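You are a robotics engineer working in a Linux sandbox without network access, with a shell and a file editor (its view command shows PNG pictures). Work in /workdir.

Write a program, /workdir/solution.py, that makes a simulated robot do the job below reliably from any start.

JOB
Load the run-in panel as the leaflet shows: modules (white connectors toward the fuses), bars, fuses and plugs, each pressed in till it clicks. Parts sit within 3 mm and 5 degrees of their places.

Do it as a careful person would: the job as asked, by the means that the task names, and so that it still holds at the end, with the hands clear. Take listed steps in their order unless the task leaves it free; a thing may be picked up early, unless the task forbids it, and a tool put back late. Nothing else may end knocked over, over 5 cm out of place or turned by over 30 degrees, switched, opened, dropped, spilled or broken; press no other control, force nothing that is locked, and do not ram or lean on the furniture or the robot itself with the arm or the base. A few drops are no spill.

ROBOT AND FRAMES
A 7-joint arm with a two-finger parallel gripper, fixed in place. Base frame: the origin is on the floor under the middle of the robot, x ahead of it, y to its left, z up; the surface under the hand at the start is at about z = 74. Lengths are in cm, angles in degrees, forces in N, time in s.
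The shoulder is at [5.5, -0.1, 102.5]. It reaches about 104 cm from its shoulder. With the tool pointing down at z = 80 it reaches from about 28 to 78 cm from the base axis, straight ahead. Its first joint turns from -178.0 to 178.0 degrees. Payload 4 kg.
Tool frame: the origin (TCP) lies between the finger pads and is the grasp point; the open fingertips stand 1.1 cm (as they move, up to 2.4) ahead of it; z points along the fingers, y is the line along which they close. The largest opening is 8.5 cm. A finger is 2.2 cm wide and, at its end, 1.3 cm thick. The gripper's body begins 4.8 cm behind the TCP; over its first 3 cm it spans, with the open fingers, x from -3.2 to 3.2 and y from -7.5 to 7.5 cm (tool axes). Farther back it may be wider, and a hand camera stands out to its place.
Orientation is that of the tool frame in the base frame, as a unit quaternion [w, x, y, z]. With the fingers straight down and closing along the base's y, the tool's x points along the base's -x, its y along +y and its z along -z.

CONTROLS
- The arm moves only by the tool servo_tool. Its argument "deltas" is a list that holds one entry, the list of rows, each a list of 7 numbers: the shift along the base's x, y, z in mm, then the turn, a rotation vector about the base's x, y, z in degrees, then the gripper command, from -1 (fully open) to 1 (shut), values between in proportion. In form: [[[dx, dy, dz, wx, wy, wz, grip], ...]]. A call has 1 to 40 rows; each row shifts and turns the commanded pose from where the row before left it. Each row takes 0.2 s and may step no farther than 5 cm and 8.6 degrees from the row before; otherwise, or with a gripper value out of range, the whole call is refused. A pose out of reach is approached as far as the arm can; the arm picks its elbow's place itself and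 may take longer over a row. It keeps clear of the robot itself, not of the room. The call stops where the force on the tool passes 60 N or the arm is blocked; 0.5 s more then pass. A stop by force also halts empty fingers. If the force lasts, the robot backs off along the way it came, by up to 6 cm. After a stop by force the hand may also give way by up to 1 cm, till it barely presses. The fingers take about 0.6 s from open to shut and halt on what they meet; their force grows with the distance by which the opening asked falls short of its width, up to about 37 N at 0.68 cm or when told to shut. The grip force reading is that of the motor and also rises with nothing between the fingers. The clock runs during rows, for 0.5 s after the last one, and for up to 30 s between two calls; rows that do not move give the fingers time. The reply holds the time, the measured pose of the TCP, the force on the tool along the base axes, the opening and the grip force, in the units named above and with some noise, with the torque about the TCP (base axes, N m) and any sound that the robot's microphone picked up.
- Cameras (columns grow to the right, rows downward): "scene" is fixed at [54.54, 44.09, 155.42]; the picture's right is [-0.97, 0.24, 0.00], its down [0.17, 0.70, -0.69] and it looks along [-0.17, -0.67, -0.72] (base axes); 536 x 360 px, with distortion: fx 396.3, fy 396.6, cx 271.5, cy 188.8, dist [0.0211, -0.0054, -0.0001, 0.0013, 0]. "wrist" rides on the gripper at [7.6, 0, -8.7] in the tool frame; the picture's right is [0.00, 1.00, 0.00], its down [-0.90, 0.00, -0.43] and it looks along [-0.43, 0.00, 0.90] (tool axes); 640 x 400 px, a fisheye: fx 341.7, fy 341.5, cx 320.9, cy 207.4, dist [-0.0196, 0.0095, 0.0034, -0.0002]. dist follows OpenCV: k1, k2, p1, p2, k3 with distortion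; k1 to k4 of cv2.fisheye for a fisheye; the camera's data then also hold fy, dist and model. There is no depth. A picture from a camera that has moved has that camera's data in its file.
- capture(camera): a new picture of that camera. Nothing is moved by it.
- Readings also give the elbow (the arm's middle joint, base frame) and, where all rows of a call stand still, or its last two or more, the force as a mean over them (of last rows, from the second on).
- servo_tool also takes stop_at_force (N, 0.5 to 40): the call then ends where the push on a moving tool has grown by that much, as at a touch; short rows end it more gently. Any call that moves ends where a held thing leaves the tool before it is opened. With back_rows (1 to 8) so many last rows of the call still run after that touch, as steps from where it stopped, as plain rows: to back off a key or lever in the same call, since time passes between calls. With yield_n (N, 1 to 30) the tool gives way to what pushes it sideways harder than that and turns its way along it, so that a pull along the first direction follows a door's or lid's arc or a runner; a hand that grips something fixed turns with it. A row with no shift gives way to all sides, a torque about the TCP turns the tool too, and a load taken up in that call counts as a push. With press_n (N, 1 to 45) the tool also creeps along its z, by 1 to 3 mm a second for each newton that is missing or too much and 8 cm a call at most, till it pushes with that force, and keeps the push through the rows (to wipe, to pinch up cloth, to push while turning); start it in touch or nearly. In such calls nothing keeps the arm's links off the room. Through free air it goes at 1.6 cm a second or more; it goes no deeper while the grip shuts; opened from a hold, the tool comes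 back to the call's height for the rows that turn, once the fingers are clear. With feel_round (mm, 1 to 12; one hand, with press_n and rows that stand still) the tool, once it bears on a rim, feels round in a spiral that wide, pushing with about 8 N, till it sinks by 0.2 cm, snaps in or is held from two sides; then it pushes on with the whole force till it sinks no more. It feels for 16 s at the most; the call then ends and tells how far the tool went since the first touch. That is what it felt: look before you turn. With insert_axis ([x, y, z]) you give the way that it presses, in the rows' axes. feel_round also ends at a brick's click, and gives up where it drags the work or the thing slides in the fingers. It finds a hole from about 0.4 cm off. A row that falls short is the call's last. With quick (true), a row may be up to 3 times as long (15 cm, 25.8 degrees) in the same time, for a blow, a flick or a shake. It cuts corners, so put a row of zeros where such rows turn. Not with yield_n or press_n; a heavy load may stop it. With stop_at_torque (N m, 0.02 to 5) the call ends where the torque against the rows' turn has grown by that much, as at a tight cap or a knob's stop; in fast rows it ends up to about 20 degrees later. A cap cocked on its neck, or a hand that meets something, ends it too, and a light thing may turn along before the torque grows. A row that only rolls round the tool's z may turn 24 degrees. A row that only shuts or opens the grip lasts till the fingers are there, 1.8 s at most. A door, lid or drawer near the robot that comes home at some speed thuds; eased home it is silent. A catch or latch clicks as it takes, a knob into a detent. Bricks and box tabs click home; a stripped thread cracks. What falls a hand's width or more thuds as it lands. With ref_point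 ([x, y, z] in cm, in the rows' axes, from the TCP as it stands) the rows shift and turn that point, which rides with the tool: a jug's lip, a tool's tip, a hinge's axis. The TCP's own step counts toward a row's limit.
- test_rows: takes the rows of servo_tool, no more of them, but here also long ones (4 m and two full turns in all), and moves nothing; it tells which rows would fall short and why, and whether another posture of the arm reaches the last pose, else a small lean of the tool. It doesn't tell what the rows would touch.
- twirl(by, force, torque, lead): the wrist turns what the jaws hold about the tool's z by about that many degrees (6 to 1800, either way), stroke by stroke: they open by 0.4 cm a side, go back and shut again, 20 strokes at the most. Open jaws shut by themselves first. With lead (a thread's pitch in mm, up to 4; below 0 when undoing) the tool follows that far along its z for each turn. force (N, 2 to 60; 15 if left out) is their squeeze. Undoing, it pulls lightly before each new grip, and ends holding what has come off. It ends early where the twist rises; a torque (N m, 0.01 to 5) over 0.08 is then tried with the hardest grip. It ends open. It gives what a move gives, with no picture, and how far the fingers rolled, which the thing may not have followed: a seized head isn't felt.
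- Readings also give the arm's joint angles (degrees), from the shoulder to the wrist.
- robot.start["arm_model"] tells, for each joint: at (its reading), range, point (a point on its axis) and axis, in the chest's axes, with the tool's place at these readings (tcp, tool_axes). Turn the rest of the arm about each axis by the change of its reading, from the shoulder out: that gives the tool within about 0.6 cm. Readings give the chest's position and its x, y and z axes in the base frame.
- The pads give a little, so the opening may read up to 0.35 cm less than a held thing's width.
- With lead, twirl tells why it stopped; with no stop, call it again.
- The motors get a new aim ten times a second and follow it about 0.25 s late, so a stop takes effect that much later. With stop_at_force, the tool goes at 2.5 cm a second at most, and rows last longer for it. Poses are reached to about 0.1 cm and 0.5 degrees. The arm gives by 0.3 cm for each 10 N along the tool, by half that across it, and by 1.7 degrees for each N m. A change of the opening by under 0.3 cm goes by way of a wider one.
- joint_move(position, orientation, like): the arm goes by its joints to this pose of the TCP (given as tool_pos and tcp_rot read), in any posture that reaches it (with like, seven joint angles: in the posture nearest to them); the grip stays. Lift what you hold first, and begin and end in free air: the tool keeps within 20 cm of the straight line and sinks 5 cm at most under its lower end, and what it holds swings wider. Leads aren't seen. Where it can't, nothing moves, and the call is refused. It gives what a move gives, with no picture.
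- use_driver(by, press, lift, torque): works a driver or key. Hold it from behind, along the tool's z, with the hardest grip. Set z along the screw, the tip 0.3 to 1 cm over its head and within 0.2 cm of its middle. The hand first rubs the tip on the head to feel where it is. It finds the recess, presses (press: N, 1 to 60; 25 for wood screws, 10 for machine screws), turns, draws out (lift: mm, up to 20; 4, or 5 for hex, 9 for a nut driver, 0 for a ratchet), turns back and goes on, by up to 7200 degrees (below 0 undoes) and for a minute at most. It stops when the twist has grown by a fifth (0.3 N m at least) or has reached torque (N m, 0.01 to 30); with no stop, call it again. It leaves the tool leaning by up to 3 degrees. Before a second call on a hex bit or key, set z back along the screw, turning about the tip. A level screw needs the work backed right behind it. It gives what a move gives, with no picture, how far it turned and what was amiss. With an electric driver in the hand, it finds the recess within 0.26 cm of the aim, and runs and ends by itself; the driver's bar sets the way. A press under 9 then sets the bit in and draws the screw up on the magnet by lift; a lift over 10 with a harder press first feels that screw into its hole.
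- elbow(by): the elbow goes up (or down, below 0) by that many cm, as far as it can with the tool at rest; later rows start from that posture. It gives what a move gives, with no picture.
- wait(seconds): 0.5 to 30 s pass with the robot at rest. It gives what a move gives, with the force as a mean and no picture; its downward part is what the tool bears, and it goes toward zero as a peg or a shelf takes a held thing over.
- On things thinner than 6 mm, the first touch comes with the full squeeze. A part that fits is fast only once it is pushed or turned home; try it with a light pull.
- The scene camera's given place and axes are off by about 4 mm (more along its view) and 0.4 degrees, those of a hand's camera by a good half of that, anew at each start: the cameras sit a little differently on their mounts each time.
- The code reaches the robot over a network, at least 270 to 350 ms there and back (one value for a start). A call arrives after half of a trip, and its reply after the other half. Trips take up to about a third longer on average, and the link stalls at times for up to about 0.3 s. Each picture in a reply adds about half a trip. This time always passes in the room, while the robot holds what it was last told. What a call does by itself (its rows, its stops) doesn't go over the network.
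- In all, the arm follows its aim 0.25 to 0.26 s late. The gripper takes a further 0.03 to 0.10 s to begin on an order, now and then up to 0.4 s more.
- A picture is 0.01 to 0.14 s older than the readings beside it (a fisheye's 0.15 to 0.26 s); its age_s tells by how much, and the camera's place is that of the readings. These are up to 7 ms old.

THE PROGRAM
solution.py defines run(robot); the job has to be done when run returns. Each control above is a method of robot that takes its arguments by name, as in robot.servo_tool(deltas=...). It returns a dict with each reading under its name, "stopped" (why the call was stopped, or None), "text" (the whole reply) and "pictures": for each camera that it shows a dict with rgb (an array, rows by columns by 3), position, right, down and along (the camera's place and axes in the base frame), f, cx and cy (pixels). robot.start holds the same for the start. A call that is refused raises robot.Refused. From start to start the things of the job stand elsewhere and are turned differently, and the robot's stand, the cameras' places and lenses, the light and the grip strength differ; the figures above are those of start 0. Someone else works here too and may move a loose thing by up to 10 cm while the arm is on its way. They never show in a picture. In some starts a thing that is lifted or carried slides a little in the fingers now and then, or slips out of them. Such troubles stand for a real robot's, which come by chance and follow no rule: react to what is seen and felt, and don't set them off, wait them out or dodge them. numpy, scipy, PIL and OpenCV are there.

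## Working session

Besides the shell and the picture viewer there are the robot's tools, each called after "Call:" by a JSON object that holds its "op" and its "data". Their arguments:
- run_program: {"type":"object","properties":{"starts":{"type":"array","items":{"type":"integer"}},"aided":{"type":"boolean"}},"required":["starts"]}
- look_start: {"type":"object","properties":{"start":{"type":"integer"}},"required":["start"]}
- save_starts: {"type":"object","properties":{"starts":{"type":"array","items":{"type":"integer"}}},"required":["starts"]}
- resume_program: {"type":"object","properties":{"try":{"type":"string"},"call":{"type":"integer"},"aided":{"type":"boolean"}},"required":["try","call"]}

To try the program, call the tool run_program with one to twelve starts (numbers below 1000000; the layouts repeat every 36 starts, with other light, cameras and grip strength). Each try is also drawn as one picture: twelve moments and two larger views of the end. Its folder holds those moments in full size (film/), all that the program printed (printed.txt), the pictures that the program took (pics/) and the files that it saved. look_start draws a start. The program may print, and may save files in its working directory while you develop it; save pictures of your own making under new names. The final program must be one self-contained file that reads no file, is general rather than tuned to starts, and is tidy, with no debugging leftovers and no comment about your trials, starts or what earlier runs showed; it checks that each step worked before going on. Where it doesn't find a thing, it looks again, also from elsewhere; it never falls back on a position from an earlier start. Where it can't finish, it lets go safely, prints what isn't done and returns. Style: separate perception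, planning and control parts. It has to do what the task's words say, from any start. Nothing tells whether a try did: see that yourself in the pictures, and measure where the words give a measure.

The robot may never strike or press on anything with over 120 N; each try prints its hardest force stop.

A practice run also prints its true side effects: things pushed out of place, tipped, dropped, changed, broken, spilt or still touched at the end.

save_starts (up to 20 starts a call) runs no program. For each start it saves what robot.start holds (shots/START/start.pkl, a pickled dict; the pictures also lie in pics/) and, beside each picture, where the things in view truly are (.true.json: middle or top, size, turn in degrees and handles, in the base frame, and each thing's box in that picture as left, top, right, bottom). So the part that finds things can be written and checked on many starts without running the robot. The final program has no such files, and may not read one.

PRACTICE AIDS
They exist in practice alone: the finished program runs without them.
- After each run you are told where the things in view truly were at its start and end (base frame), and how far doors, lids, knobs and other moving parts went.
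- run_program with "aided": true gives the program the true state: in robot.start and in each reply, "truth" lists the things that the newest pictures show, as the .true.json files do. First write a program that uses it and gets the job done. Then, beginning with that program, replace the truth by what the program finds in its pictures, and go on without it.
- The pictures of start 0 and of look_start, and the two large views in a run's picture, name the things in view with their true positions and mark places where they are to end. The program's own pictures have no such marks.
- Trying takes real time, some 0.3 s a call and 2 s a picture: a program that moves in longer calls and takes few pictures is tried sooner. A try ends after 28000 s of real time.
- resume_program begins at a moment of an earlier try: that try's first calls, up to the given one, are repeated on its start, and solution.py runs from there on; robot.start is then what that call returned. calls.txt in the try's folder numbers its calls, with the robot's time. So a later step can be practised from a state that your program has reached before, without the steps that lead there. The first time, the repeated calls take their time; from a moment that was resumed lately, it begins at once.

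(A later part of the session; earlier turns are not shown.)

```bash
cd /workdir && cat build.sh && wc -l src/* && ls runs | tail -15
```

```text
#!/bin/bash
cd /workdir; cat src/[0-9]*.py > dev/sol.py; python3 -m py_compile dev/sol.py || exit 1
if [ "$1" = final ]; then cp dev/sol.py solution.py; elif [ -n "$1" ]; then cat dev/sol.py "$1" > solution.py; fi
   102 src/10_geometry.py
   226 src/20_models.py
   187 src/30_view.py
   130 src/40_fit.py
   138 src/50_fixtures.py
   222 src/60_parts.py
   127 src/65_world.py
   244 src/70_reach.py
   287 src/75_grasps.py
    98 src/80_arm.py
    87 src/85_scout.py
   350 src/90_job.py
  2198 total
014_start28
014_start29
014_start30
014_start35
014_start53
014_start7
015_start11
015_start27
015_start36
015_start38
015_start39
015_start41
015_start44
015_start45
015_start46
```

```bash
cd /workdir && cat src/10_geometry.py src/20_models.py
```

```text
"""Loads the run-in panel: modules, hold-down bars, fuses and plugs.

The file has five parts: geometry, models of the things, perception, planning
and control.  Lengths are in cm, angles in degrees, forces in N.  A pose is a
4 x 4 matrix that takes a thing's own frame to the base frame.
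"""
import itertools
import re
from dataclasses import dataclass
from typing import NamedTuple

import cv2
import numpy as np
from scipy.optimize import linear_sum_assignment
from scipy.spatial import cKDTree
from scipy.spatial.transform import Rotation

# =============================================================================
# Geometry
# =============================================================================

X, Y, Z = np.eye(3)


def turn(rotvec):
    """The rotation matrix (or matrices) of a rotation vector in degrees."""
    return Rotation.from_rotvec(rotvec, degrees=True).as_matrix()


def rotvec_of(rotation):
    return Rotation.from_matrix(rotation).as_rotvec(degrees=True)


def pose_of(rotation=None, position=(0, 0, 0)):
    rotation = np.eye(3) if rotation is None else rotation
    position = np.asarray(position, float)
    pose = np.zeros(np.broadcast_shapes(rotation.shape[:-2], position.shape[:-1]) + (4, 4))
    pose[..., :3, :3], pose[..., :3, 3], pose[..., 3, 3] = rotation, position, 1
    return pose


def inverse(pose):
    back = np.swapaxes(pose[..., :3, :3], -1, -2)
    return pose_of(back, -(back @ pose[..., :3, 3:])[..., 0])


def carry(pose, points):
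    """Points given in a thing's frame, as the pose (or each of many) places them."""
    points = np.asarray(points, float)
    if pose.ndim == 2:
        return points @ pose[:3, :3].T + pose[:3, 3]
    if points.ndim == 1:
        return pose[..., :3, :3] @ points + pose[..., :3, 3]
    return np.swapaxes((pose[:, :3].reshape(-1, 4) @ np.c_[points, np.ones(len(points))].T).reshape(len(pose), 3, -1), 1, 2)


def shifted(pose, shift):
    moved = np.array(pose)
    moved[..., :3, 3] += shift
    return moved


def gap_between(a, b):
    """Distance and angle from one pose to another."""
    return length(a[:3, 3] - b[:3, 3]), length(rotvec_of(a[:3, :3] @ b[:3, :3].T))


def heading(vector):
    return np.degrees(np.arctan2(vector[1], vector[0]))


def angle_between(a, b):
    return np.degrees(np.arccos(np.clip(dot(unit(a), unit(b)), -1, 1)))


def dot(a, b):
    return np.einsum("...i,...i->...", a, b)


def length(vectors):
    return np.sqrt(dot(vectors, vectors))


def unit(vectors):
    return vectors / (length(vectors)[..., None] + 1e-12)


def upended(up):
    """The least turn that brings the direction `up` to the vertical."""
    axis = np.cross(up, Z) if np.abs(up[:2]).max() > 1e-6 else X
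    return turn(unit(axis) * angle_between(up, Z))


def spread(low, high, step):
    """Evenly spaced values from low to high, both included, at most step apart."""
    return np.linspace(low, high, int(np.ceil((high - low) / step - 1e-6)) + 1)


def lattice(*axes):
    return np.stack(np.meshgrid(*axes, indexing="ij"), -1).reshape(-1, len(axes))


# =============================================================================
# Models of the things, as painted boxes
# =============================================================================

def corners(spans):
    """Boxes given as (x0, x1, y0, y1, z0, z1), as pairs of their lowest and highest corners."""
    return np.array(spans, float).reshape(-1, 3, 2).transpose(0, 2, 1)


class Shape:
    """A rigid thing made of boxes (paint, x0, x1, y0, y1, z0, z1) in its own frame.

    Its edges are sampled every `step` cm for fitting to pictures.  `solids` are
    further boxes that take up room but make no edge worth looking for.
    """

    def __init__(self, boxes, step, solids=()):
        self.paints = [box[0] for box in boxes]
        self.boxes = corners([box[1:] for box in boxes])
        self.solids = corners([box[1:] for box in boxes] + list(solids))
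        self.low, self.high = self.solids[:, 0].min(0), self.solids[:, 1].max(0)
        self.centre = (self.low + self.high) / 2
        self.radius = np.linalg.norm(self.high - self.low) / 2
        self.outline = np.unique(np.vstack([lattice(*(spread(*span, 2.0) for span in box.T)) for box in self.solids
                                            if np.ptp(box, axis=0).min() > 0.09]), axis=0)
        self.edge_points, self.edge_tangents = self._sample_edges(step)
        self.surfaces = {}

    def _sample_edges(self, step):
        points, tangents = [], []
        for box, axis in itertools.product(self.boxes, range(3)):
            low, high = box[:, axis]
            if high - low < 0.3:
                continue
            count = max(1, round((high - low) / step))
            axes = list(box.T)
            axes[axis] = low + 0.08 + (high - low - 0.16) * (np.arange(count) + 0.5) / count
            points.append(lattice(*axes))
            tangents.append(np.tile(np.eye(3)[axis], (4 * count, 1)))
        return np.vstack(points), np.vstack(tangents)

    def surface(self, step):
        """Points on the faces of all its boxes."""
        if step not in self.surfaces:
            faces = [lattice(*(span if other == axis else spread(*span, step) for other, span in enumerate(box.T)))
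                     for box in self.solids for axis in range(3)]
            self.surfaces[step] = np.vstack(faces).astype(np.float32)
        return self.surfaces[step]

    def patches(self, step):
        """Its outer faces cut into small patches: their middles, their normals times their areas, their paints."""
        middles, normals, paints = [], [], []
        for (box, paint), axis, side in itertools.product(zip(self.boxes, self.paints), range(3), range(2)):
            size = box[1] - box[0]
            counts = np.where(np.arange(3) == axis, 1, np.ceil(size / step)).astype(int)
            axes = [low + span * (np.arange(count) + 0.5) / count for low, span, count in zip(box[0], size, counts)]
            axes[axis] = box[side, axis:axis + 1]
            points, normal = lattice(*axes), np.eye(3)[axis] * (2 * side - 1)
            area = size.prod() / size[axis] / len(points)
            points = points[(self.depth(points + 0.002 * normal) < 0) & (area > 0.004)]
            middles.append(points)
            normals.append(np.tile(normal * area, (len(points), 1)))
            paints += [paint] * len(points)
        return np.vstack(middles), np.vstack(normals), np.array(paints)

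    def depth(self, points):
        """How deep points lie inside the thing; below zero outside it."""
        inside = np.minimum(points[..., None, :] - self.solids[:, 0],
                            self.solids[:, 1] - points[..., None, :])
        return inside.min(-1).max(-1)


def block(paint, x, y, half_x, half_y, z0, z1):
    return (paint, x - half_x, x + half_x, y - half_y, y + half_y, z0, z1)


def decal(paint, x, y, half_x, half_y, z):
    return block(paint, x, y, half_x, half_y, z, z + 0.004)


def module_shape(colour):
    """Its +x end carries the white connector, and under that the tongue."""
    return Shape([block(colour, 0, 0, 2.3, 1.6, 0, 0.87),
                  block("pale", -0.8, 0, 1.12, 1.02, 0.87, 1.3),
                  decal(colour, -0.8, 0, 1.02, 0.92, 1.3),
                  block("pale", 1.72, 0, 0.37, 1.0, 0.87, 1.35),
                  decal("hollow", 1.72, 0, 0.28, 0.91, 1.35),
                  block("hollow", 0.86, 0.14, 0.27, 0.37, 0.87, 0.95),
                  block("dark", 1.2, 0, 0.45, 1.05, -0.48, 0)], 0.3)


def fuse_shape(colour):
    return Shape([block(colour, 0, 0, 0.25, 0.94, 0, 1.23),
                  block("metal", 0, 0.47, 0.05, 0.23, -0.64, 0),
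                  block("metal", 0, -0.47, 0.05, 0.23, -0.64, 0)], 0.14)


def plug_shape(colour):
    return Shape([block(colour, 0, 0, 0.77, 1.57, 0.03, 2.37),
                  decal("print", 0, 0, 0.27, 0.94, 2.37),
                  block("metal", 0, 0, 0.38, 0.98, -0.6, 0.03)], 0.25)


def bar_shape(_):
    return Shape([block("metal", 0, 0, 11.7, 0.69, 0, 0.8),
                  block("dark", 0, 0, 2.0, 0.59, 0.8, 1.97),
                  decal("hole", 10.8, 0, 0.27, 0.27, 0.8),
                  decal("hole", -10.8, 0, 0.27, 0.27, 0.8)], 0.45)


@dataclass(eq=False)
class Kind:
    """What the parts of one sort have in common."""

    name: str
    shape: callable     # gives the Shape for a colour
    holds: list         # per way to hold it: the axis of the jaws, the box between them, and a penalty
    press: tuple        # the point on top where it is pressed home
    entry: float        # how far above its seat it first meets the panel
    lying: float        # about how high its colour shows as it lies on the bench
    rests: np.ndarray   # the directions of its frame that can point up as it lies, the usual one first
    stable: int         # how many of these, from the first on, it may be put down in
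    cost: float = 0.7   # what the planner counts for an easy move to its seat
    symmetric: bool = True

    def twins(self, pose):
        """The poses in which it looks the same."""
        return [pose, pose @ pose_of(turn(Z * 180))][:1 + self.symmetric]


MODULE_BODY = (-2.3, 2.3, -1.6, 1.6, 0, 0.87)
BAR_HANDLE = (-2.0, 2.0, -0.59, 0.59, 0.8, 1.97)
FUSE_BODY = (-0.25, 0.25, -0.94, 0.94, 0, 1.23)
PLUG_BODY = (-0.77, 0.77, -1.57, 1.57, 0.03, 2.37)

MODULE = Kind("module", module_shape, [(1, MODULE_BODY, 0), (0, MODULE_BODY, 0.4)], (1.2, 0, 1.35), 0.5, 1.0,
              unit(np.array([(0.145, 0, 1), Y, -Y, X, -X, -Z])), 5, symmetric=False)
BAR = Kind("bar", bar_shape, [(1, BAR_HANDLE, 0), (0, BAR_HANDLE, 1.0)], (0, 0, 1.97), 1.25, 0.8, np.array([Z, Y]), 2)
FUSE = Kind("fuse", fuse_shape, [(1, FUSE_BODY, 0), (0, FUSE_BODY, 0), (2, FUSE_BODY[:4] + (-0.64, 1.23), 1.0)],
            (0, 0, 1.23), 0.65, 0.45, np.array([X, Y, Z, -Z]), 1, cost=4.4)
PLUG = Kind("plug", plug_shape, [(0, PLUG_BODY, 0), (1, PLUG_BODY, 0.2)], (0, 0, 2.37), 0.6, 2.2,
            np.array([Z, X, Y, -Z]), 2)

# The leaflet's steps, in their order: the kind of part, and its colours.
STEPS = [(MODULE, ["green"] * 3), (MODULE, ["blue"] * 3), (MODULE, ["red"] * 3),
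         (BAR, ["metal"] * 3), (FUSE, ["pink", "orange", "purple"]), (PLUG, ["white", "yellow"])]

# The panel's frame lies on the board under the middle module, x toward the fuses.
BOARD_HEIGHT = 1.4
ROWS = (-6.6, 0, 6.6)
POST_X, POST_SHOULDER = 10.8, 2.0
# Per socket: kind, middle, half size and height; then the middle and half size of its label.
SOCKETS = ([(MODULE, (x, y, 2.4, 1.7, 0.55), (x, y - 2.63, 1.39, 0.3))
            for y in ROWS for x in (-6.2, 0, 6.2)]
           + [(FUSE, (14.1, y, 0.6, 1.3, 0.76), (14.1, y - 2.18, 1.0, 0.53)) for y in ROWS]
           + [(PLUG, (18.1, y, 0.9, 1.7, 0.66), (18.1, y - 2.39, 1.42, 0.45)) for y in (-3.6, 3.6)])
PANEL = Shape(
    [block("tan", 3.8, 0, 16.37, 10.37, -0.16, 0), decal("label", 0, 9.6, 5.0, 0.62, 0)]
    + [block("dark", *body[:4], 0, body[4]) for _, body, _ in SOCKETS]
    + [decal("label", *label, 0) for _, _, label in SOCKETS], 1.0,
    solids=[(-13.1, 20.7, -10.9, 10.9, -BOARD_HEIGHT, -0.1), (-15.3, 22.9, -1.2, 1.2, -BOARD_HEIGHT, -1.0),
            (-14.7, 22.3, -0.5, 0.5, -1.0, -0.6)]
    + [block("", x, y, 0.35, 0.35, 0, 0.25)[1:] for x in (-11.9, 19.5) for y in (-9.7, 9.7)]
    + [block("", x, y, half, half, 0, top)[1:] for x in (-POST_X, POST_X) for y in ROWS
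       for half, top in ((0.6, POST_SHOULDER), (0.3, 3.2))])

# The bench: about how high it is, and in the panel's frame its extent and spots to survey it from.
BENCH_HEIGHT = 74.0
BENCH_X, BENCH_Y = (-58.0, 65.0), (-21.5, 48.0)
SURVEY_SPOTS = [(-16, -8), (-40, -6), (-38, 18), (-12, 17), (18, 17), (46, 20), (48, -4), (24, -8)]
OTHER_SPOTS = [(0, -12), (-28, -12), (-50, 4), (-48, 28), (-24, 12), (4, 8), (32, 30), (56, 30), (56, 6), (38, -12)]

# The emptied module carrier, fuse stand and bar rest.
RACKS = [Shape([block("dark", 0, 0, 9.7, 9.1, 0, 0.7)]
               + [block("dark", x, y, 2.4, 1.7, 0.7, 1.25) for x in (-6.4, 0, 6.4) for y in (-6, 0, 6)], 1.0),
         Shape([block("dark", 0, 0, 11, 2.6, 0, 0.58)]
               + [block("dark", x, 0, 0.6, 1.3, 0.58, 1.38) for x in (-9.2, -5.2, -1.2)]
               + [block("dark", x, 0, 0.9, 1.7, 0.58, 1.33) for x in (3.65, 8.85)], 0.8),
         Shape([block("dark", 0, 0, 6.9, 3, 0, 0.4)]
               + [block("dark", x, 0, 0.6, 6.6, 0, 1.2) for x in (-7.5, 7.5)], 0.8)]

# The leaflet's frame lies at the middle of its lower edge, y up the sheet.
LEAFLET_LEAN = 61.0
LEAFLET = Shape([block("pale", 0, 15, 21, 15, -0.3, 0)], 2.0)

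# ---- The hand, in the tool's frame ----

CAMERA_AT = np.array([7.6, 0, -8.7])
FULL_GAP = 8.5
PAD_HALF_WIDTH = 1.1
DOWN = np.diag([-1.0, 1.0, -1.0])


def fingertip(gap):
    """How far the fingertips stand ahead of the TCP; they swing forward as they shut."""
    return np.sqrt(5.7 ** 2 - (gap / 2 - 0.5) ** 2) - 3.2


def finger_outlines(gap):
    """Clouds of points whose outlines cover what the hand's camera sees of the fingers."""
    inner, tip = gap / 2, fingertip(gap)
    pad = np.vstack([lattice((-1.1, 1.1), (inner, inner + 0.75), (tip, tip - 3.8)),
                     lattice((-0.8, 0.8), [inner + 1.3], (tip - 0.7, tip - 3.8))])
    link = lattice((-1.4, 1.4), (inner + 0.5, inner + 2.3), (tip - 3.0, tip - 4.6))
    knuckle = lattice((-2.0, 2.0), (0.5 * inner + 0.5, inner + 3.6), (tip - 4.2, -4.8, -8.0))
    return [cloud * [1, side, 1] for cloud in (pad, link, knuckle) for side in (-1, 1)]


def finger_boxes(gap):
    """Both fingers, as boxes that widen from the pads back to the knuckles."""
    inner, tip = gap / 2, fingertip(gap)
    boxes = []
    for half_x, y0, y1, z0, z1 in ((PAD_HALF_WIDTH, inner, inner + 1.3, tip - 3.8, tip),
                                   (0.8, inner + 1.0, inner + 1.75, tip - 3.8, tip - 1.5),
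                                   (2.0, inner + 0.3, inner + 2.3, -4.8, tip - 3.8),
                                   (1.4, inner + 1.0, inner + 3.4, -4.8, tip - 4.6)):
        boxes += [("dark", -half_x, half_x, y0, y1, z0, z1), ("dark", -half_x, half_x, -y1, -y0, z0, z1)]
    return boxes


PALM_BOXES = [block("dark", 0, 0, 3.2, 3.8, -7.8, -4.8), block("dark", 0, 0, 2.0, 7.5, -10.5, -4.8)]
WRIST_BOXES = [block("dark", 0, 0, 4.3, 4.3, -14, -7.8), block("dark", -5.0, 0, 1.5, 2.0, -14, -8),
               block("dark", 8.0, 0, 2.2, 1.8, -13, -7.8), block("pale", 5.5, 0, 3.0, 4.8, -19, -13.5),
               block("pale", 0, 0, 4.8, 4.8, -25, -14), block("pale", 0, 0, 6.0, 6.0, -36, -25)]
```

```bash
cd /workdir && cat src/80_arm.py src/85_scout.py
```

```text
# =============================================================================
# Control: the arm
# =============================================================================

class Arm:
    """Sends moves to the robot and keeps its latest readings, and the pose that it was last told to take."""

    STIFFNESS = 2.6  # N per mm

    def __init__(self, robot):
        self.robot, self.grip = robot, -1.0
        # How many more latches were heard to take than to let go, and whether one took lately.
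        self.latches, self.clicked = 0, False
        self._note(robot.start)
        self.aim = self.pose
        self.camera = inverse(self.pose) @ camera_pose(robot.start["pictures"]["wrist"])

    def _listen(self, reply):
        for sound in re.findall(r"snap|click|pop", " ".join(re.findall(r"heard:.*", reply["text"]))):
            self.clicked |= sound != "pop"
            self.latches += -1 if sound == "pop" else 1

    def _note(self, reply):
        w, x, y, z = reply["tcp_rot"]
        self.pose = pose_of(Rotation.from_quat([x, y, z, w]).as_matrix(), reply["tool_pos"])
        self.joints, self.force = np.array(reply["joint angles"]), np.array(reply["contact_force"])
        self.gap, self.stopped = reply["finger_gap"], reply["stopped"]
        self._listen(reply)

    def _servo(self, shift=(0, 0, 0), rotvec=(0, 0, 0), count=1, **options):
        """Shifts and turns the aim in so many equal rows; tells whether nothing stopped it."""
        start, shift, rotvec = self.aim, np.array(shift, float), np.array(rotvec, float)
        row = [*(10 * shift / count).tolist(), *(rotvec / count).tolist(), self.grip]
        for done in range(0, count, 40):
            self._note(self.robot.servo_tool(deltas=[[row] * min(40, count - done)], **options))
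            if self.stopped:
                break
        share = np.clip((self.pose - start)[:3, 3] @ shift / (shift @ shift + 1e-9), 0, 1) if self.stopped else 1
        self.aim = pose_of(turn(share * rotvec) @ start[:3, :3], start[:3, 3] + share * shift)
        # A tool that nothing pushes on is where it was told to be.
        if "press_n" in options or gap_between(self.aim, self.pose)[0] > (0.2 if length(self.force) < 2.5 else 0.5):
            self.aim = self.pose
        return not self.stopped

    def jump(self, pose, joints):
        """Goes to a pose by the joints; tells whether it got there."""
        x, y, z, w = Rotation.from_matrix(pose[:3, :3]).as_quat().tolist()
        try:
            self._note(self.robot.joint_move(position=pose[:3, 3].tolist(), orientation=[w, x, y, z], like=joints.tolist()))
        except self.robot.Refused:
            self.stopped = None
            return False
        self.aim = self.pose if self.stopped else pose
        return not self.stopped

    def shift(self, shift, rotvec=(0, 0, 0), step=2.5, **options):
        """Moves in a straight line, by `step` cm a row; tells whether nothing stopped it."""
        count = int(max(np.linalg.norm(shift) / step, np.linalg.norm(rotvec) / 5)) + 1
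        return self._servo(shift, rotvec, count, **options)

    def glide(self, pose, **options):
        return self.shift((pose - self.aim)[:3, 3], rotvec_of(pose[:3, :3] @ self.aim[:3, :3].T), **options)

    def settle(self, pose):
        """Glides to a pose through what should be free air; tells whether it got there."""
        for _ in range(2):
            if not self.glide(pose, step=0.5, stop_at_force=6) or gap_between(pose, self.pose)[0] < 0.2:
                break
        return not self.stopped and gap_between(pose, self.pose)[0] < 0.4

    def ease_off(self):
        """Rises until the tool hardly presses any more."""
        for _ in range(4):
            if self.force[2] < 2:
                break
            self._servo(Z * (self.force[2] - 0.7) / self.STIFFNESS / 10)

    def feel_round(self, force, width):
        """Presses down and feels round for a hole, within so many mm."""
        self._servo(count=3, press_n=force, feel_round=width, insert_axis=[0, 0, -1])

    def open_to(self, gap):
        grip = float(np.clip(1 - gap / 4.26, -1, 1))
        if grip != self.grip:
            self.grip = grip
            self._servo()

    def is_empty(self):
        """Whether the fingers, told to shut, have nothing between them."""
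        return self.gap < 0.1

    def photo(self, mount):
        reply = self.robot.capture(camera="wrist")
        self._listen(reply)
        picture = reply["pictures"]["wrist"]
        return View(picture, camera_pose(picture) @ inverse(self.camera), self.gap, mount)


# =============================================================================
# Control: looking around
# =============================================================================

class Trouble(Exception):
    """A step didn't work."""


class Scout:
    """Moves the hand through free air and gathers what its camera shows."""

    def __init__(self, robot):
        self.arm, self.kinematics = Arm(robot), Kinematics(robot.start)
        pictures = robot.start["pictures"]
        self.first = [View(pictures["wrist"], self.arm.pose), View(pictures["scene"])]
        self.router = Router(self.kinematics, self.arm.camera)
        self.mount = np.eye(4)
        self.terrain = Terrain(pose_of(None, Z * BENCH_HEIGHT)).walled([(-FAR, FAR, -FAR, FAR, 22)])

    def _go(self, stop):
        """Goes to a stop, in shorter legs where the robot refuses a long one; tells whether it got there."""
        for longest in (self.router.LEG, 35, 15):
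            if all(self.arm.jump(*leg) for leg in self.router.legs((self.arm.pose, self.arm.joints), stop, longest)):
                return True
            if self.arm.stopped:
                break
        return False

    def travel(self, goal, joints, load=NO_LOAD):
        """Brings the hand to a pose, with about these joint angles; tells whether it got there."""
        for tried in range(2):
            routes = self.router.routes(self.terrain, (self.arm.pose, self.arm.joints), (goal, joints), load)
            route = next(itertools.islice(routes, 2 * tried, None), None)
            if route and all(self._go(stop) for stop in route):
                return True
            if not route or self.arm.stopped:
                break
        return False

    def photo(self):
        return self.arm.photo(self.mount)

    def look(self, target, distance, along=-Z, right=None):
        """A list with a view of the target, or an empty one where the hand can't get there."""
        for pose, posture in self.router.viewpoints(self.terrain, self.arm.joints, target, distance, along, right)[:16:4]:
            if self.travel(pose, posture):
                return [self.photo()]
        return []

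    def find_panel(self):
        """The panel's rough pose, from the first pictures or else from a look around."""
        plan = Plan(pose_of(None, Z * (BENCH_HEIGHT + BOARD_HEIGHT)), (-30, 100), (-100, 100), 0.8)
        views = self.first
        for bearing in (0, -45, 45, -90, 90, None):
            panel = find_panel(views, plan, np.arange(0, 360, 5))
            if panel is not None:
                return panel
            if bearing is not None:
                views = views + self.look(turn(Z * bearing) @ (45 * X) + Z * BENCH_HEIGHT, 48)
        raise Trouble("the panel wasn't found")

    def measure_panel(self, panel):
        """The panel's exact pose and the views that gave it; calibrates the hand's camera on the way."""
        views = []
        # The camera must lean to all its own sides, or an error of its place would pass for one of the panel's.
        for side, right in ((X, X), (X, Y), (X, -X), (-X, -X), (-X, -Y), (-X, X)):
            along, right = panel[:3, :3] @ unit(0.9 * side - Z), panel[:3, :3] @ right
            views += self.look(carry(panel, PANEL.centre - 3 * side), 22, along, right)
        panel = find_panel(views, Plan(panel, (-28, 28), (-28, 28), 0.25), np.r_[-8:9, 176:185:4])
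        if panel is None or len(views) < 3:
            raise Trouble("the panel wasn't seen well enough")
        panel, self.mount = calibrate(panel, views)
        return panel, views

    def survey(self, panel, spots):
        """Views of these spots of the bench."""
        return [view for x, y in spots for view in self.look(carry(panel, [x, y, -BOARD_HEIGHT]), 33)]

    def look_twice(self, target, distance):
        """Views of the target from two sides."""
        outward = unit((target - self.kinematics.shoulder) * [1, 1, 0])
        return [view for side in (-1, 1)
                for view in self.look(target, distance, unit(0.4 * side * np.cross(Z, outward) + 0.15 * outward - Z))]
```

```bash
cd /workdir && cat src/90_job.py
```

```text
# =============================================================================
# Control: handling one part
# =============================================================================

class Handler:
    """Takes a part, brings it to its goal and lets go of it, checking each step."""

    def __init__(self, scout, world, planner):
        self.scout, self.arm, self.world, self.planner = scout, scout.arm, world, planner
        self.held = None

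    def reaches(self, tool):
        """Brings the hand, and what it holds, to a place above this pose; tells whether it got there."""
        self.scout.terrain = self.world.terrain()
        load = carry(inverse(self.held.grasp), self.held.part.shape.outline) if self.held else NO_LOAD
        joints, strain = self.scout.kinematics.solve(above(tool)[None], tool[None])
        return np.isfinite(strain[0]) and self.scout.travel(above(tool), joints[0], load)

    def hover(self, tool):
        arrived = self.reaches(tool)
        if self.held:
            self.check_hold(self.held)
        if not arrived:
            self.planner.failed.append(tool)
            raise Trouble("the hand couldn't get there")

    def take(self, move):
        """Goes down from above the part, grips it and lifts it."""
        arm, part = self.arm, move.part
        tool = part.pose @ move.grasp
        # A thin part needs all of its height, so the pads feel for the ground where they come close to it.
        pads = Shape(finger_boxes(move.width)[:2], 9).surface(0.3)
        deeper = 0.2 if part.kind is FUSE and self.world.terrain([part]).room(tool[None], pads, 0)[0] < 0.15 else 0
        arm.open_to(move.width + 2 * move.spare)
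        if arm.settle(above(tool, 1.5 + min(part.shape.radius, 1.5))):
            arm.glide(above(tool, 0.5), step=0.5, stop_at_force=5)
        if not arm.stopped:
            arm.glide(above(tool, -deeper), step=0.08, stop_at_force=2.5)
        if arm.stopped and gap_between(tool, arm.pose)[0] > 0.3:
            self.planner.failed.append(tool)
            raise Trouble("the fingers met something on their way down")
        arm.ease_off()
        arm.open_to(move.width - 0.2)
        arm.open_to(0)
        if not self.holds(move):
            self.planner.failed.append(tool)
            raise Trouble("the fingers didn't close on it as they should")
        # The pads have drawn it to their middle and squared it up.
        slip = (arm.pose[:3, 3] - tool[:3, 3]) @ tool[:3, :3] * [1, 0, 1]
        move.grasp = move.grasp @ pose_of(None, slip)
        part.forget()
        self.held = move
        arm.glide(above(arm.pose), step=1.0)
        self.check_hold(move)

    def holds(self, move):
        return -0.5 < self.arm.gap - move.width < 0.2

    def check_hold(self, move):
        if not self.holds(move):
            raise Trouble("it slipped out of the fingers")

    def line_up(self, move):
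        """Lowers the part to just above its goal, and finds out on the way how the fingers hold it by now."""
        part, arm = move.part, self.arm
        clearance = part.kind.entry if move.seat else 0
        free = arm.settle(shifted(move.goal @ move.grasp, Z * (clearance + 1.2)))
        self.check_hold(move)
        view = self.scout.photo()
        pose, share = in_hand(part, view.tool @ inverse(move.grasp), view)
        if share < 0.18 or not free:
            raise Trouble("it isn't held as it should be")
        move.grasp = inverse(pose) @ view.tool
        if move.seat and not self.planner.has_room(move, move.goal):
            raise Trouble("it has slid too far in the fingers")
        arm.settle(shifted(move.goal @ move.grasp, Z * (clearance + 0.4)))

    def insert(self, move):
        """Presses the part that the fingers hold into its seat."""
        arm = self.arm

        def offset():
            return (arm.pose @ inverse(move.grasp) - move.goal)[:3, 3]

        def height():
            return offset()[2]

        arm.clicked = False
        for attempt in range(3):
            if attempt:
                arm.shift(Z * (move.part.kind.entry + 1.0 - height()))
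                self.line_up(move)
            arm.shift(-Z * (height() + 0.35), step=0.1, stop_at_force=6)
            if not arm.clicked and height() < 0.3:
                arm.shift(-Z * 1.0, step=0.1, stop_at_force=18)
            if not arm.clicked and height() > 0.1:
                arm.feel_round(15, 4)
            self.check_hold(move)
            if arm.clicked or height() < 0.15 and length(offset()) < 0.45:
                return
        raise Trouble("it doesn't go in")

    def set_down(self, move):
        self.arm.glide(shifted(move.goal @ move.grasp, -Z * (DROP + 0.3)), step=0.1, stop_at_force=2.5)

    def let_go(self, move):
        """Opens the fingers a little and draws them clear."""
        arm = self.arm
        arm.ease_off()
        move.part.pose, self.held = arm.pose @ inverse(move.grasp), None
        arm.open_to(move.width + 2 * (SNUG if move.seat else ROOMY))
        arm.shift(Z * 1.5, step=0.4)
        arm.shift(Z * (HOVER - 1.5))
        arm.open_to(FULL_GAP)

    def put_down(self, move):
        """Gets rid of a part that can't go on as it is held: on a free spot, or else on what is below it."""
        arm = self.arm
        arm.shift(Z * 3)
        move.seat = None
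        for goal in itertools.islice(self.planner.put_away(move), 4):
            if self.reaches(goal @ move.grasp) or arm.is_empty():
                break
        if not arm.is_empty():
            arm.shift(Z * (self.world.bench[2, 3] - arm.pose[2, 3]), step=0.25, stop_at_force=3)
        self.let_go(move)

    def back_off(self, move):
        """Frees the fingers from whatever they have met, and draws them clear."""
        self.held = None
        self.arm.open_to(max(self.arm.gap + 0.6, move.width + 2 * move.spare))
        self.arm.glide(above(self.arm.pose, 4), step=1.0)
        self.arm.open_to(FULL_GAP)

    def free_hand(self, move):
        """Ends a move that has gone wrong, with the hand empty and clear."""
        if self.held and not self.arm.is_empty():
            self.put_down(move)
        else:
            self.back_off(move)

    def press(self, part):
        """Presses on a part in its seat with the shut fingertips, where they have room."""
        arm = self.arm
        tools, costs = self.planner.pressing(part, carry(part.pose, part.kind.press), 0.5)
        tool = tools[costs.argmin()]
        if np.isfinite(costs.min()) and self.reaches(tool):
            arm.open_to(0)
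            if arm.settle(above(tool, part.kind.entry + 0.5)):
                arm.glide(above(tool, -1.0), step=0.12, stop_at_force=20)
            arm.glide(above(tool))
            arm.open_to(FULL_GAP)

    def drag(self, drag):
        """Goes down with the fingers shut, onto a part or beside it, and slides it along the bench."""
        arm = self.arm
        arm.open_to(0)
        if not drag.on_top:
            if arm.settle(above(drag.tool, 1.5)) and not arm.glide(drag.tool, step=0.12, stop_at_force=2.5):
                arm.shift(Z * 0.15)
            if gap_between(drag.tool, arm.pose)[0] < 0.45:
                arm.shift(drag.shift, step=0.2, stop_at_force=8)
                arm.shift(-0.4 * unit(drag.shift))
        elif arm.settle(above(drag.tool, 0.6)):
            # A part that leans on something sinks as it comes free, so the fingers feel for it again and again.
            for _ in range(4):
                if arm.force[2] < 2.5:
                    arm.shift(-Z * 1.2, step=0.08, stop_at_force=2)
                    arm.shift(-Z * (4 - arm.force[2]) / arm.STIFFNESS / 10)
                if not arm.shift(drag.shift / 4, step=0.15, stop_at_force=9):
                    break
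        arm.shift(Z * HOVER, step=1.0)
        arm.open_to(FULL_GAP)
        self.planner.dragged.append((drag.part.centre(), drag.shift))


# =============================================================================
# Control: the job
# =============================================================================

class Job:
    """Surveys the bench and works through the leaflet's steps."""

    ATTEMPTS = 20

    def __init__(self, robot):
        self.scout = Scout(robot)
        self.arm, self.world, self.planner, self.handler = self.scout.arm, None, None, None

    def survey(self):
        scout = self.scout
        panel = scout.find_panel()
        scout.terrain = wary_terrain(bare_terrain(panel, scout.kinematics.shoulder))
        panel, close = scout.measure_panel(panel)
        views = close + scout.survey(panel, SURVEY_SPOTS)
        panel, scout.mount = calibrate(panel, views)
        bench = shifted(panel, -Z * BOARD_HEIGHT)
        self.world = World(panel, read_labels(panel, close), find_leaflet(bench, views + scout.first[1:]),
                           scout.kinematics.shoulder, support(PANEL, panel, close))
        self.world.take_stock(views)
        self.planner = Planner(self.world, scout.kinematics)
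        self.handler = Handler(scout, self.world, self.planner)

    def go_warily(self):
        """Keeps the hand high enough for parts whose places aren't known."""
        self.scout.terrain = self.world.terrain().walled([(-FAR, FAR, -FAR, FAR, 4.5)])

    def find(self, part, near=None):
        """Looks for a lost part: round where it last was, all over the bench, and closely at what has its colour."""
        scout, world = self.scout, self.world
        part.forget()
        self.go_warily()
        if near is not None:
            near = np.r_[near[:2], world.bench[2, 3] + 1]
            world.search(scout.look_twice(near, 25), near, 16)
        views = []
        for spots in (SURVEY_SPOTS, OTHER_SPOTS):
            if part.pose is None:
                views += scout.survey(world.panel, spots)
                world.take_stock(views)
            if part.pose is None:
                self.go_warily()
                views += [view for hint in world.hints(part, views) for view in scout.look_twice(hint, 20)]
                world.search_colour(part.colour, views, 0.7 * world.likely)

    def inspect(self, part, tool):
        """Brings the hand over a part and tells whether it lies as thought; if not, looks for it."""
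        self.handler.hover(tool)
        if self.world.confirm(part, self.scout.photo()):
            return True
        place = part.centre()
        self.find(part, place)
        unmoved = part.pose is not None and length(part.centre() - place) < 0.6
        part.leeway = 1.5 * part.leeway if unmoved else 1.0
        return False

    def approach(self, parts, seats):
        """The move to make next, with the hand over its part; or None to try anew."""
        move = self.planner.next_move(parts, seats, self.arm.pose)
        if move is None:
            self.loosen(parts, seats)
            return None
        part = move.part
        if not self.inspect(part, part.pose @ move.grasp):
            return None
        move, planned = self.planner.next_move([part], seats, self.arm.pose), part.pose
        if move is None:
            return None
        distance, angle = gap_between(above(planned @ move.grasp), self.arm.pose)
        if distance < 3 and angle < 20:
            return move
        # The closer look has changed the plan, so the hand looks once more from its new place.
        if not self.inspect(part, planned @ move.grasp):
            return None
        distance, angle = gap_between(planned, part.pose)
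        return move if distance < 0.25 and angle < 5 else None

    def loosen(self, parts, seats):
        """Slides one of the parts, none of which can be gripped as it lies, into the open."""
        drag = next(filter(None, map(self.planner.drag, parts)), None)
        if drag is None:
            raise Trouble("there is no way to take it")
        if self.inspect(drag.part, drag.tool) and not self.planner.next_move([drag.part], seats):
            drag = self.planner.drag(drag.part)
            if drag:
                self.handler.hover(drag.tool)
                self.handler.drag(drag)
                self.find(drag.part, drag.part.centre() + drag.shift / 2)

    def carry_out(self, move):
        handler = self.handler
        handler.take(move)
        handler.hover(move.goal @ move.grasp)
        handler.line_up(move)
        if move.seat:
            handler.insert(move)
        else:
            handler.set_down(move)
        handler.let_go(move)
        if move.seat:
            move.part.pose = move.goal
            self.secure(move.part)
            move.part.seat = move.seat

    def sees_seated(self, part):
        """Whether the part is seen in its seat, from where the hand is or else from two sides."""
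        if self.world.sits(part, [self.scout.photo()]):
            return True
        self.go_warily()
        return self.world.sits(part, self.scout.look_twice(part.centre(), 20))

    def secure(self, part):
        """Makes sure by eye and ear that a part is home, and that none near it was heard to come loose."""
        arm, others = self.arm, [other for other in self.world.parts if other.seat]
        if not self.sees_seated(part):
            raise Trouble("it doesn't sit in its place")
        if arm.latches <= len(others) or not arm.clicked:
            self.handler.press(part)
        if not arm.clicked:
            raise Trouble("it didn't click")
        for other in sorted(others, key=lambda other: length(other.centre() - part.centre()))[:4]:
            if arm.latches <= len(others):
                self.handler.press(other)
        arm.latches = len(others) + 1

    def load(self, kind, colour):
        """Gets one more part of this kind and colour into its seat."""
        why, failures = "it couldn't be taken", 0
        for _ in range(self.ATTEMPTS):
            loose = self.world.loose(kind, colour)
            if all(part.pose is None for part in loose):
                self.find(loose[0])
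            parts, move = self.world.in_turn(loose), None
            if not parts:
                raise Trouble(f"{loose[0].name}: it wasn't found")
            try:
                move = self.approach(parts, self.world.empty_seats(kind, colour))
                if move:
                    self.carry_out(move)
                    if move.part.seat:
                        return
            except Trouble as trouble:
                why, failures = str(trouble), failures + 1
                print(f"{loose[0].name}: {why}; trying again")
                if move:
                    self.handler.free_hand(move)
                part, place = (move.part, carry(self.arm.pose, Z * 2)) if move else (parts[0], parts[0].centre())
                # What fails again and again may do so because something else has been moved.
                self.find(part, place if failures % 3 else None)
        raise Trouble(f"{loose[0].name}: {why}")

    def withdraw(self):
        """Lets go of what the hand may still hold, and raises it clear."""
        if self.handler and self.handler.held:
            self.handler.free_hand(self.handler.held)
        self.arm.shift(Z * 8)


def run(robot):
    job = Job(robot)
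    try:
        job.survey()
        for kind, colours in STEPS:
            for colour in colours:
                job.load(kind, colour)
    except Exception as trouble:
        print(f"Stopped: {trouble}")
    job.withdraw()
    missing = [part.name for part in job.world.parts if not part.seat] if job.world else ["everything"]
    print("Not done: " + ", ".join(missing) if missing else "The panel is loaded.")
```

```bash
cd /workdir && ls runs/015_start41 runs/015_start41/film; ls runs/015_start41/pics | head -5; ls runs/015_start41/pics | wc -l; ls v | head -50; du -sh runs; df -h . | tail -1; cat dev/x_log.py; cat dev/ev.sh
```

```text
runs/015_start41:
calls.txt
ev.pkl
film
film.png
log.txt
pics
printed.txt
rec.pkl
solution.py

runs/015_start41/film:
00_0s.png
01_44s.png
02_113s.png
03_192s.png
04_275s.png
05_385s.png
06_553s.png
07_776s.png
08_1012s.png
09_1251s.png
10_1470s.png
11_1664s.png
000_scene.json
000_scene.png
000_wrist.json
000_wrist.png
005_wrist.json
214
a.png
all0.png
all1.png
all2.png
b.png
l.png
l8.png
l9.png
o1.txt
o2.txt
s0.png
s1.png
s2.png
s3.png
4.5G	runs
/dev/vda        252G  6.0G   76G   8% /


# ---- development logging ----
import sys, time, pickle, traceback; sys.path.insert(0,'/workdir/dev')
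from rec import Rec
import hooks
_run = run
def run(robot):
    robot = Rec(robot); hooks.install(globals(), robot)
    try: _run(robot)
    except Exception:
        robot.say(traceback.format_exc()); raise
    finally: hooks.finish(robot)
#!/bin/bash
# ev.sh run_start from to [width]: only the event lines, with the call number before them
f=/workdir/runs/${1%_*}_start${1#*_}/log.txt
awk -v a="$2" -v b="$3" '/^#/{n=substr($1,2)+0; next} n>=a&&n<=b{print n, $0}' $f | sed 's/  */ /g' | cut -c1-${4:-150}
```

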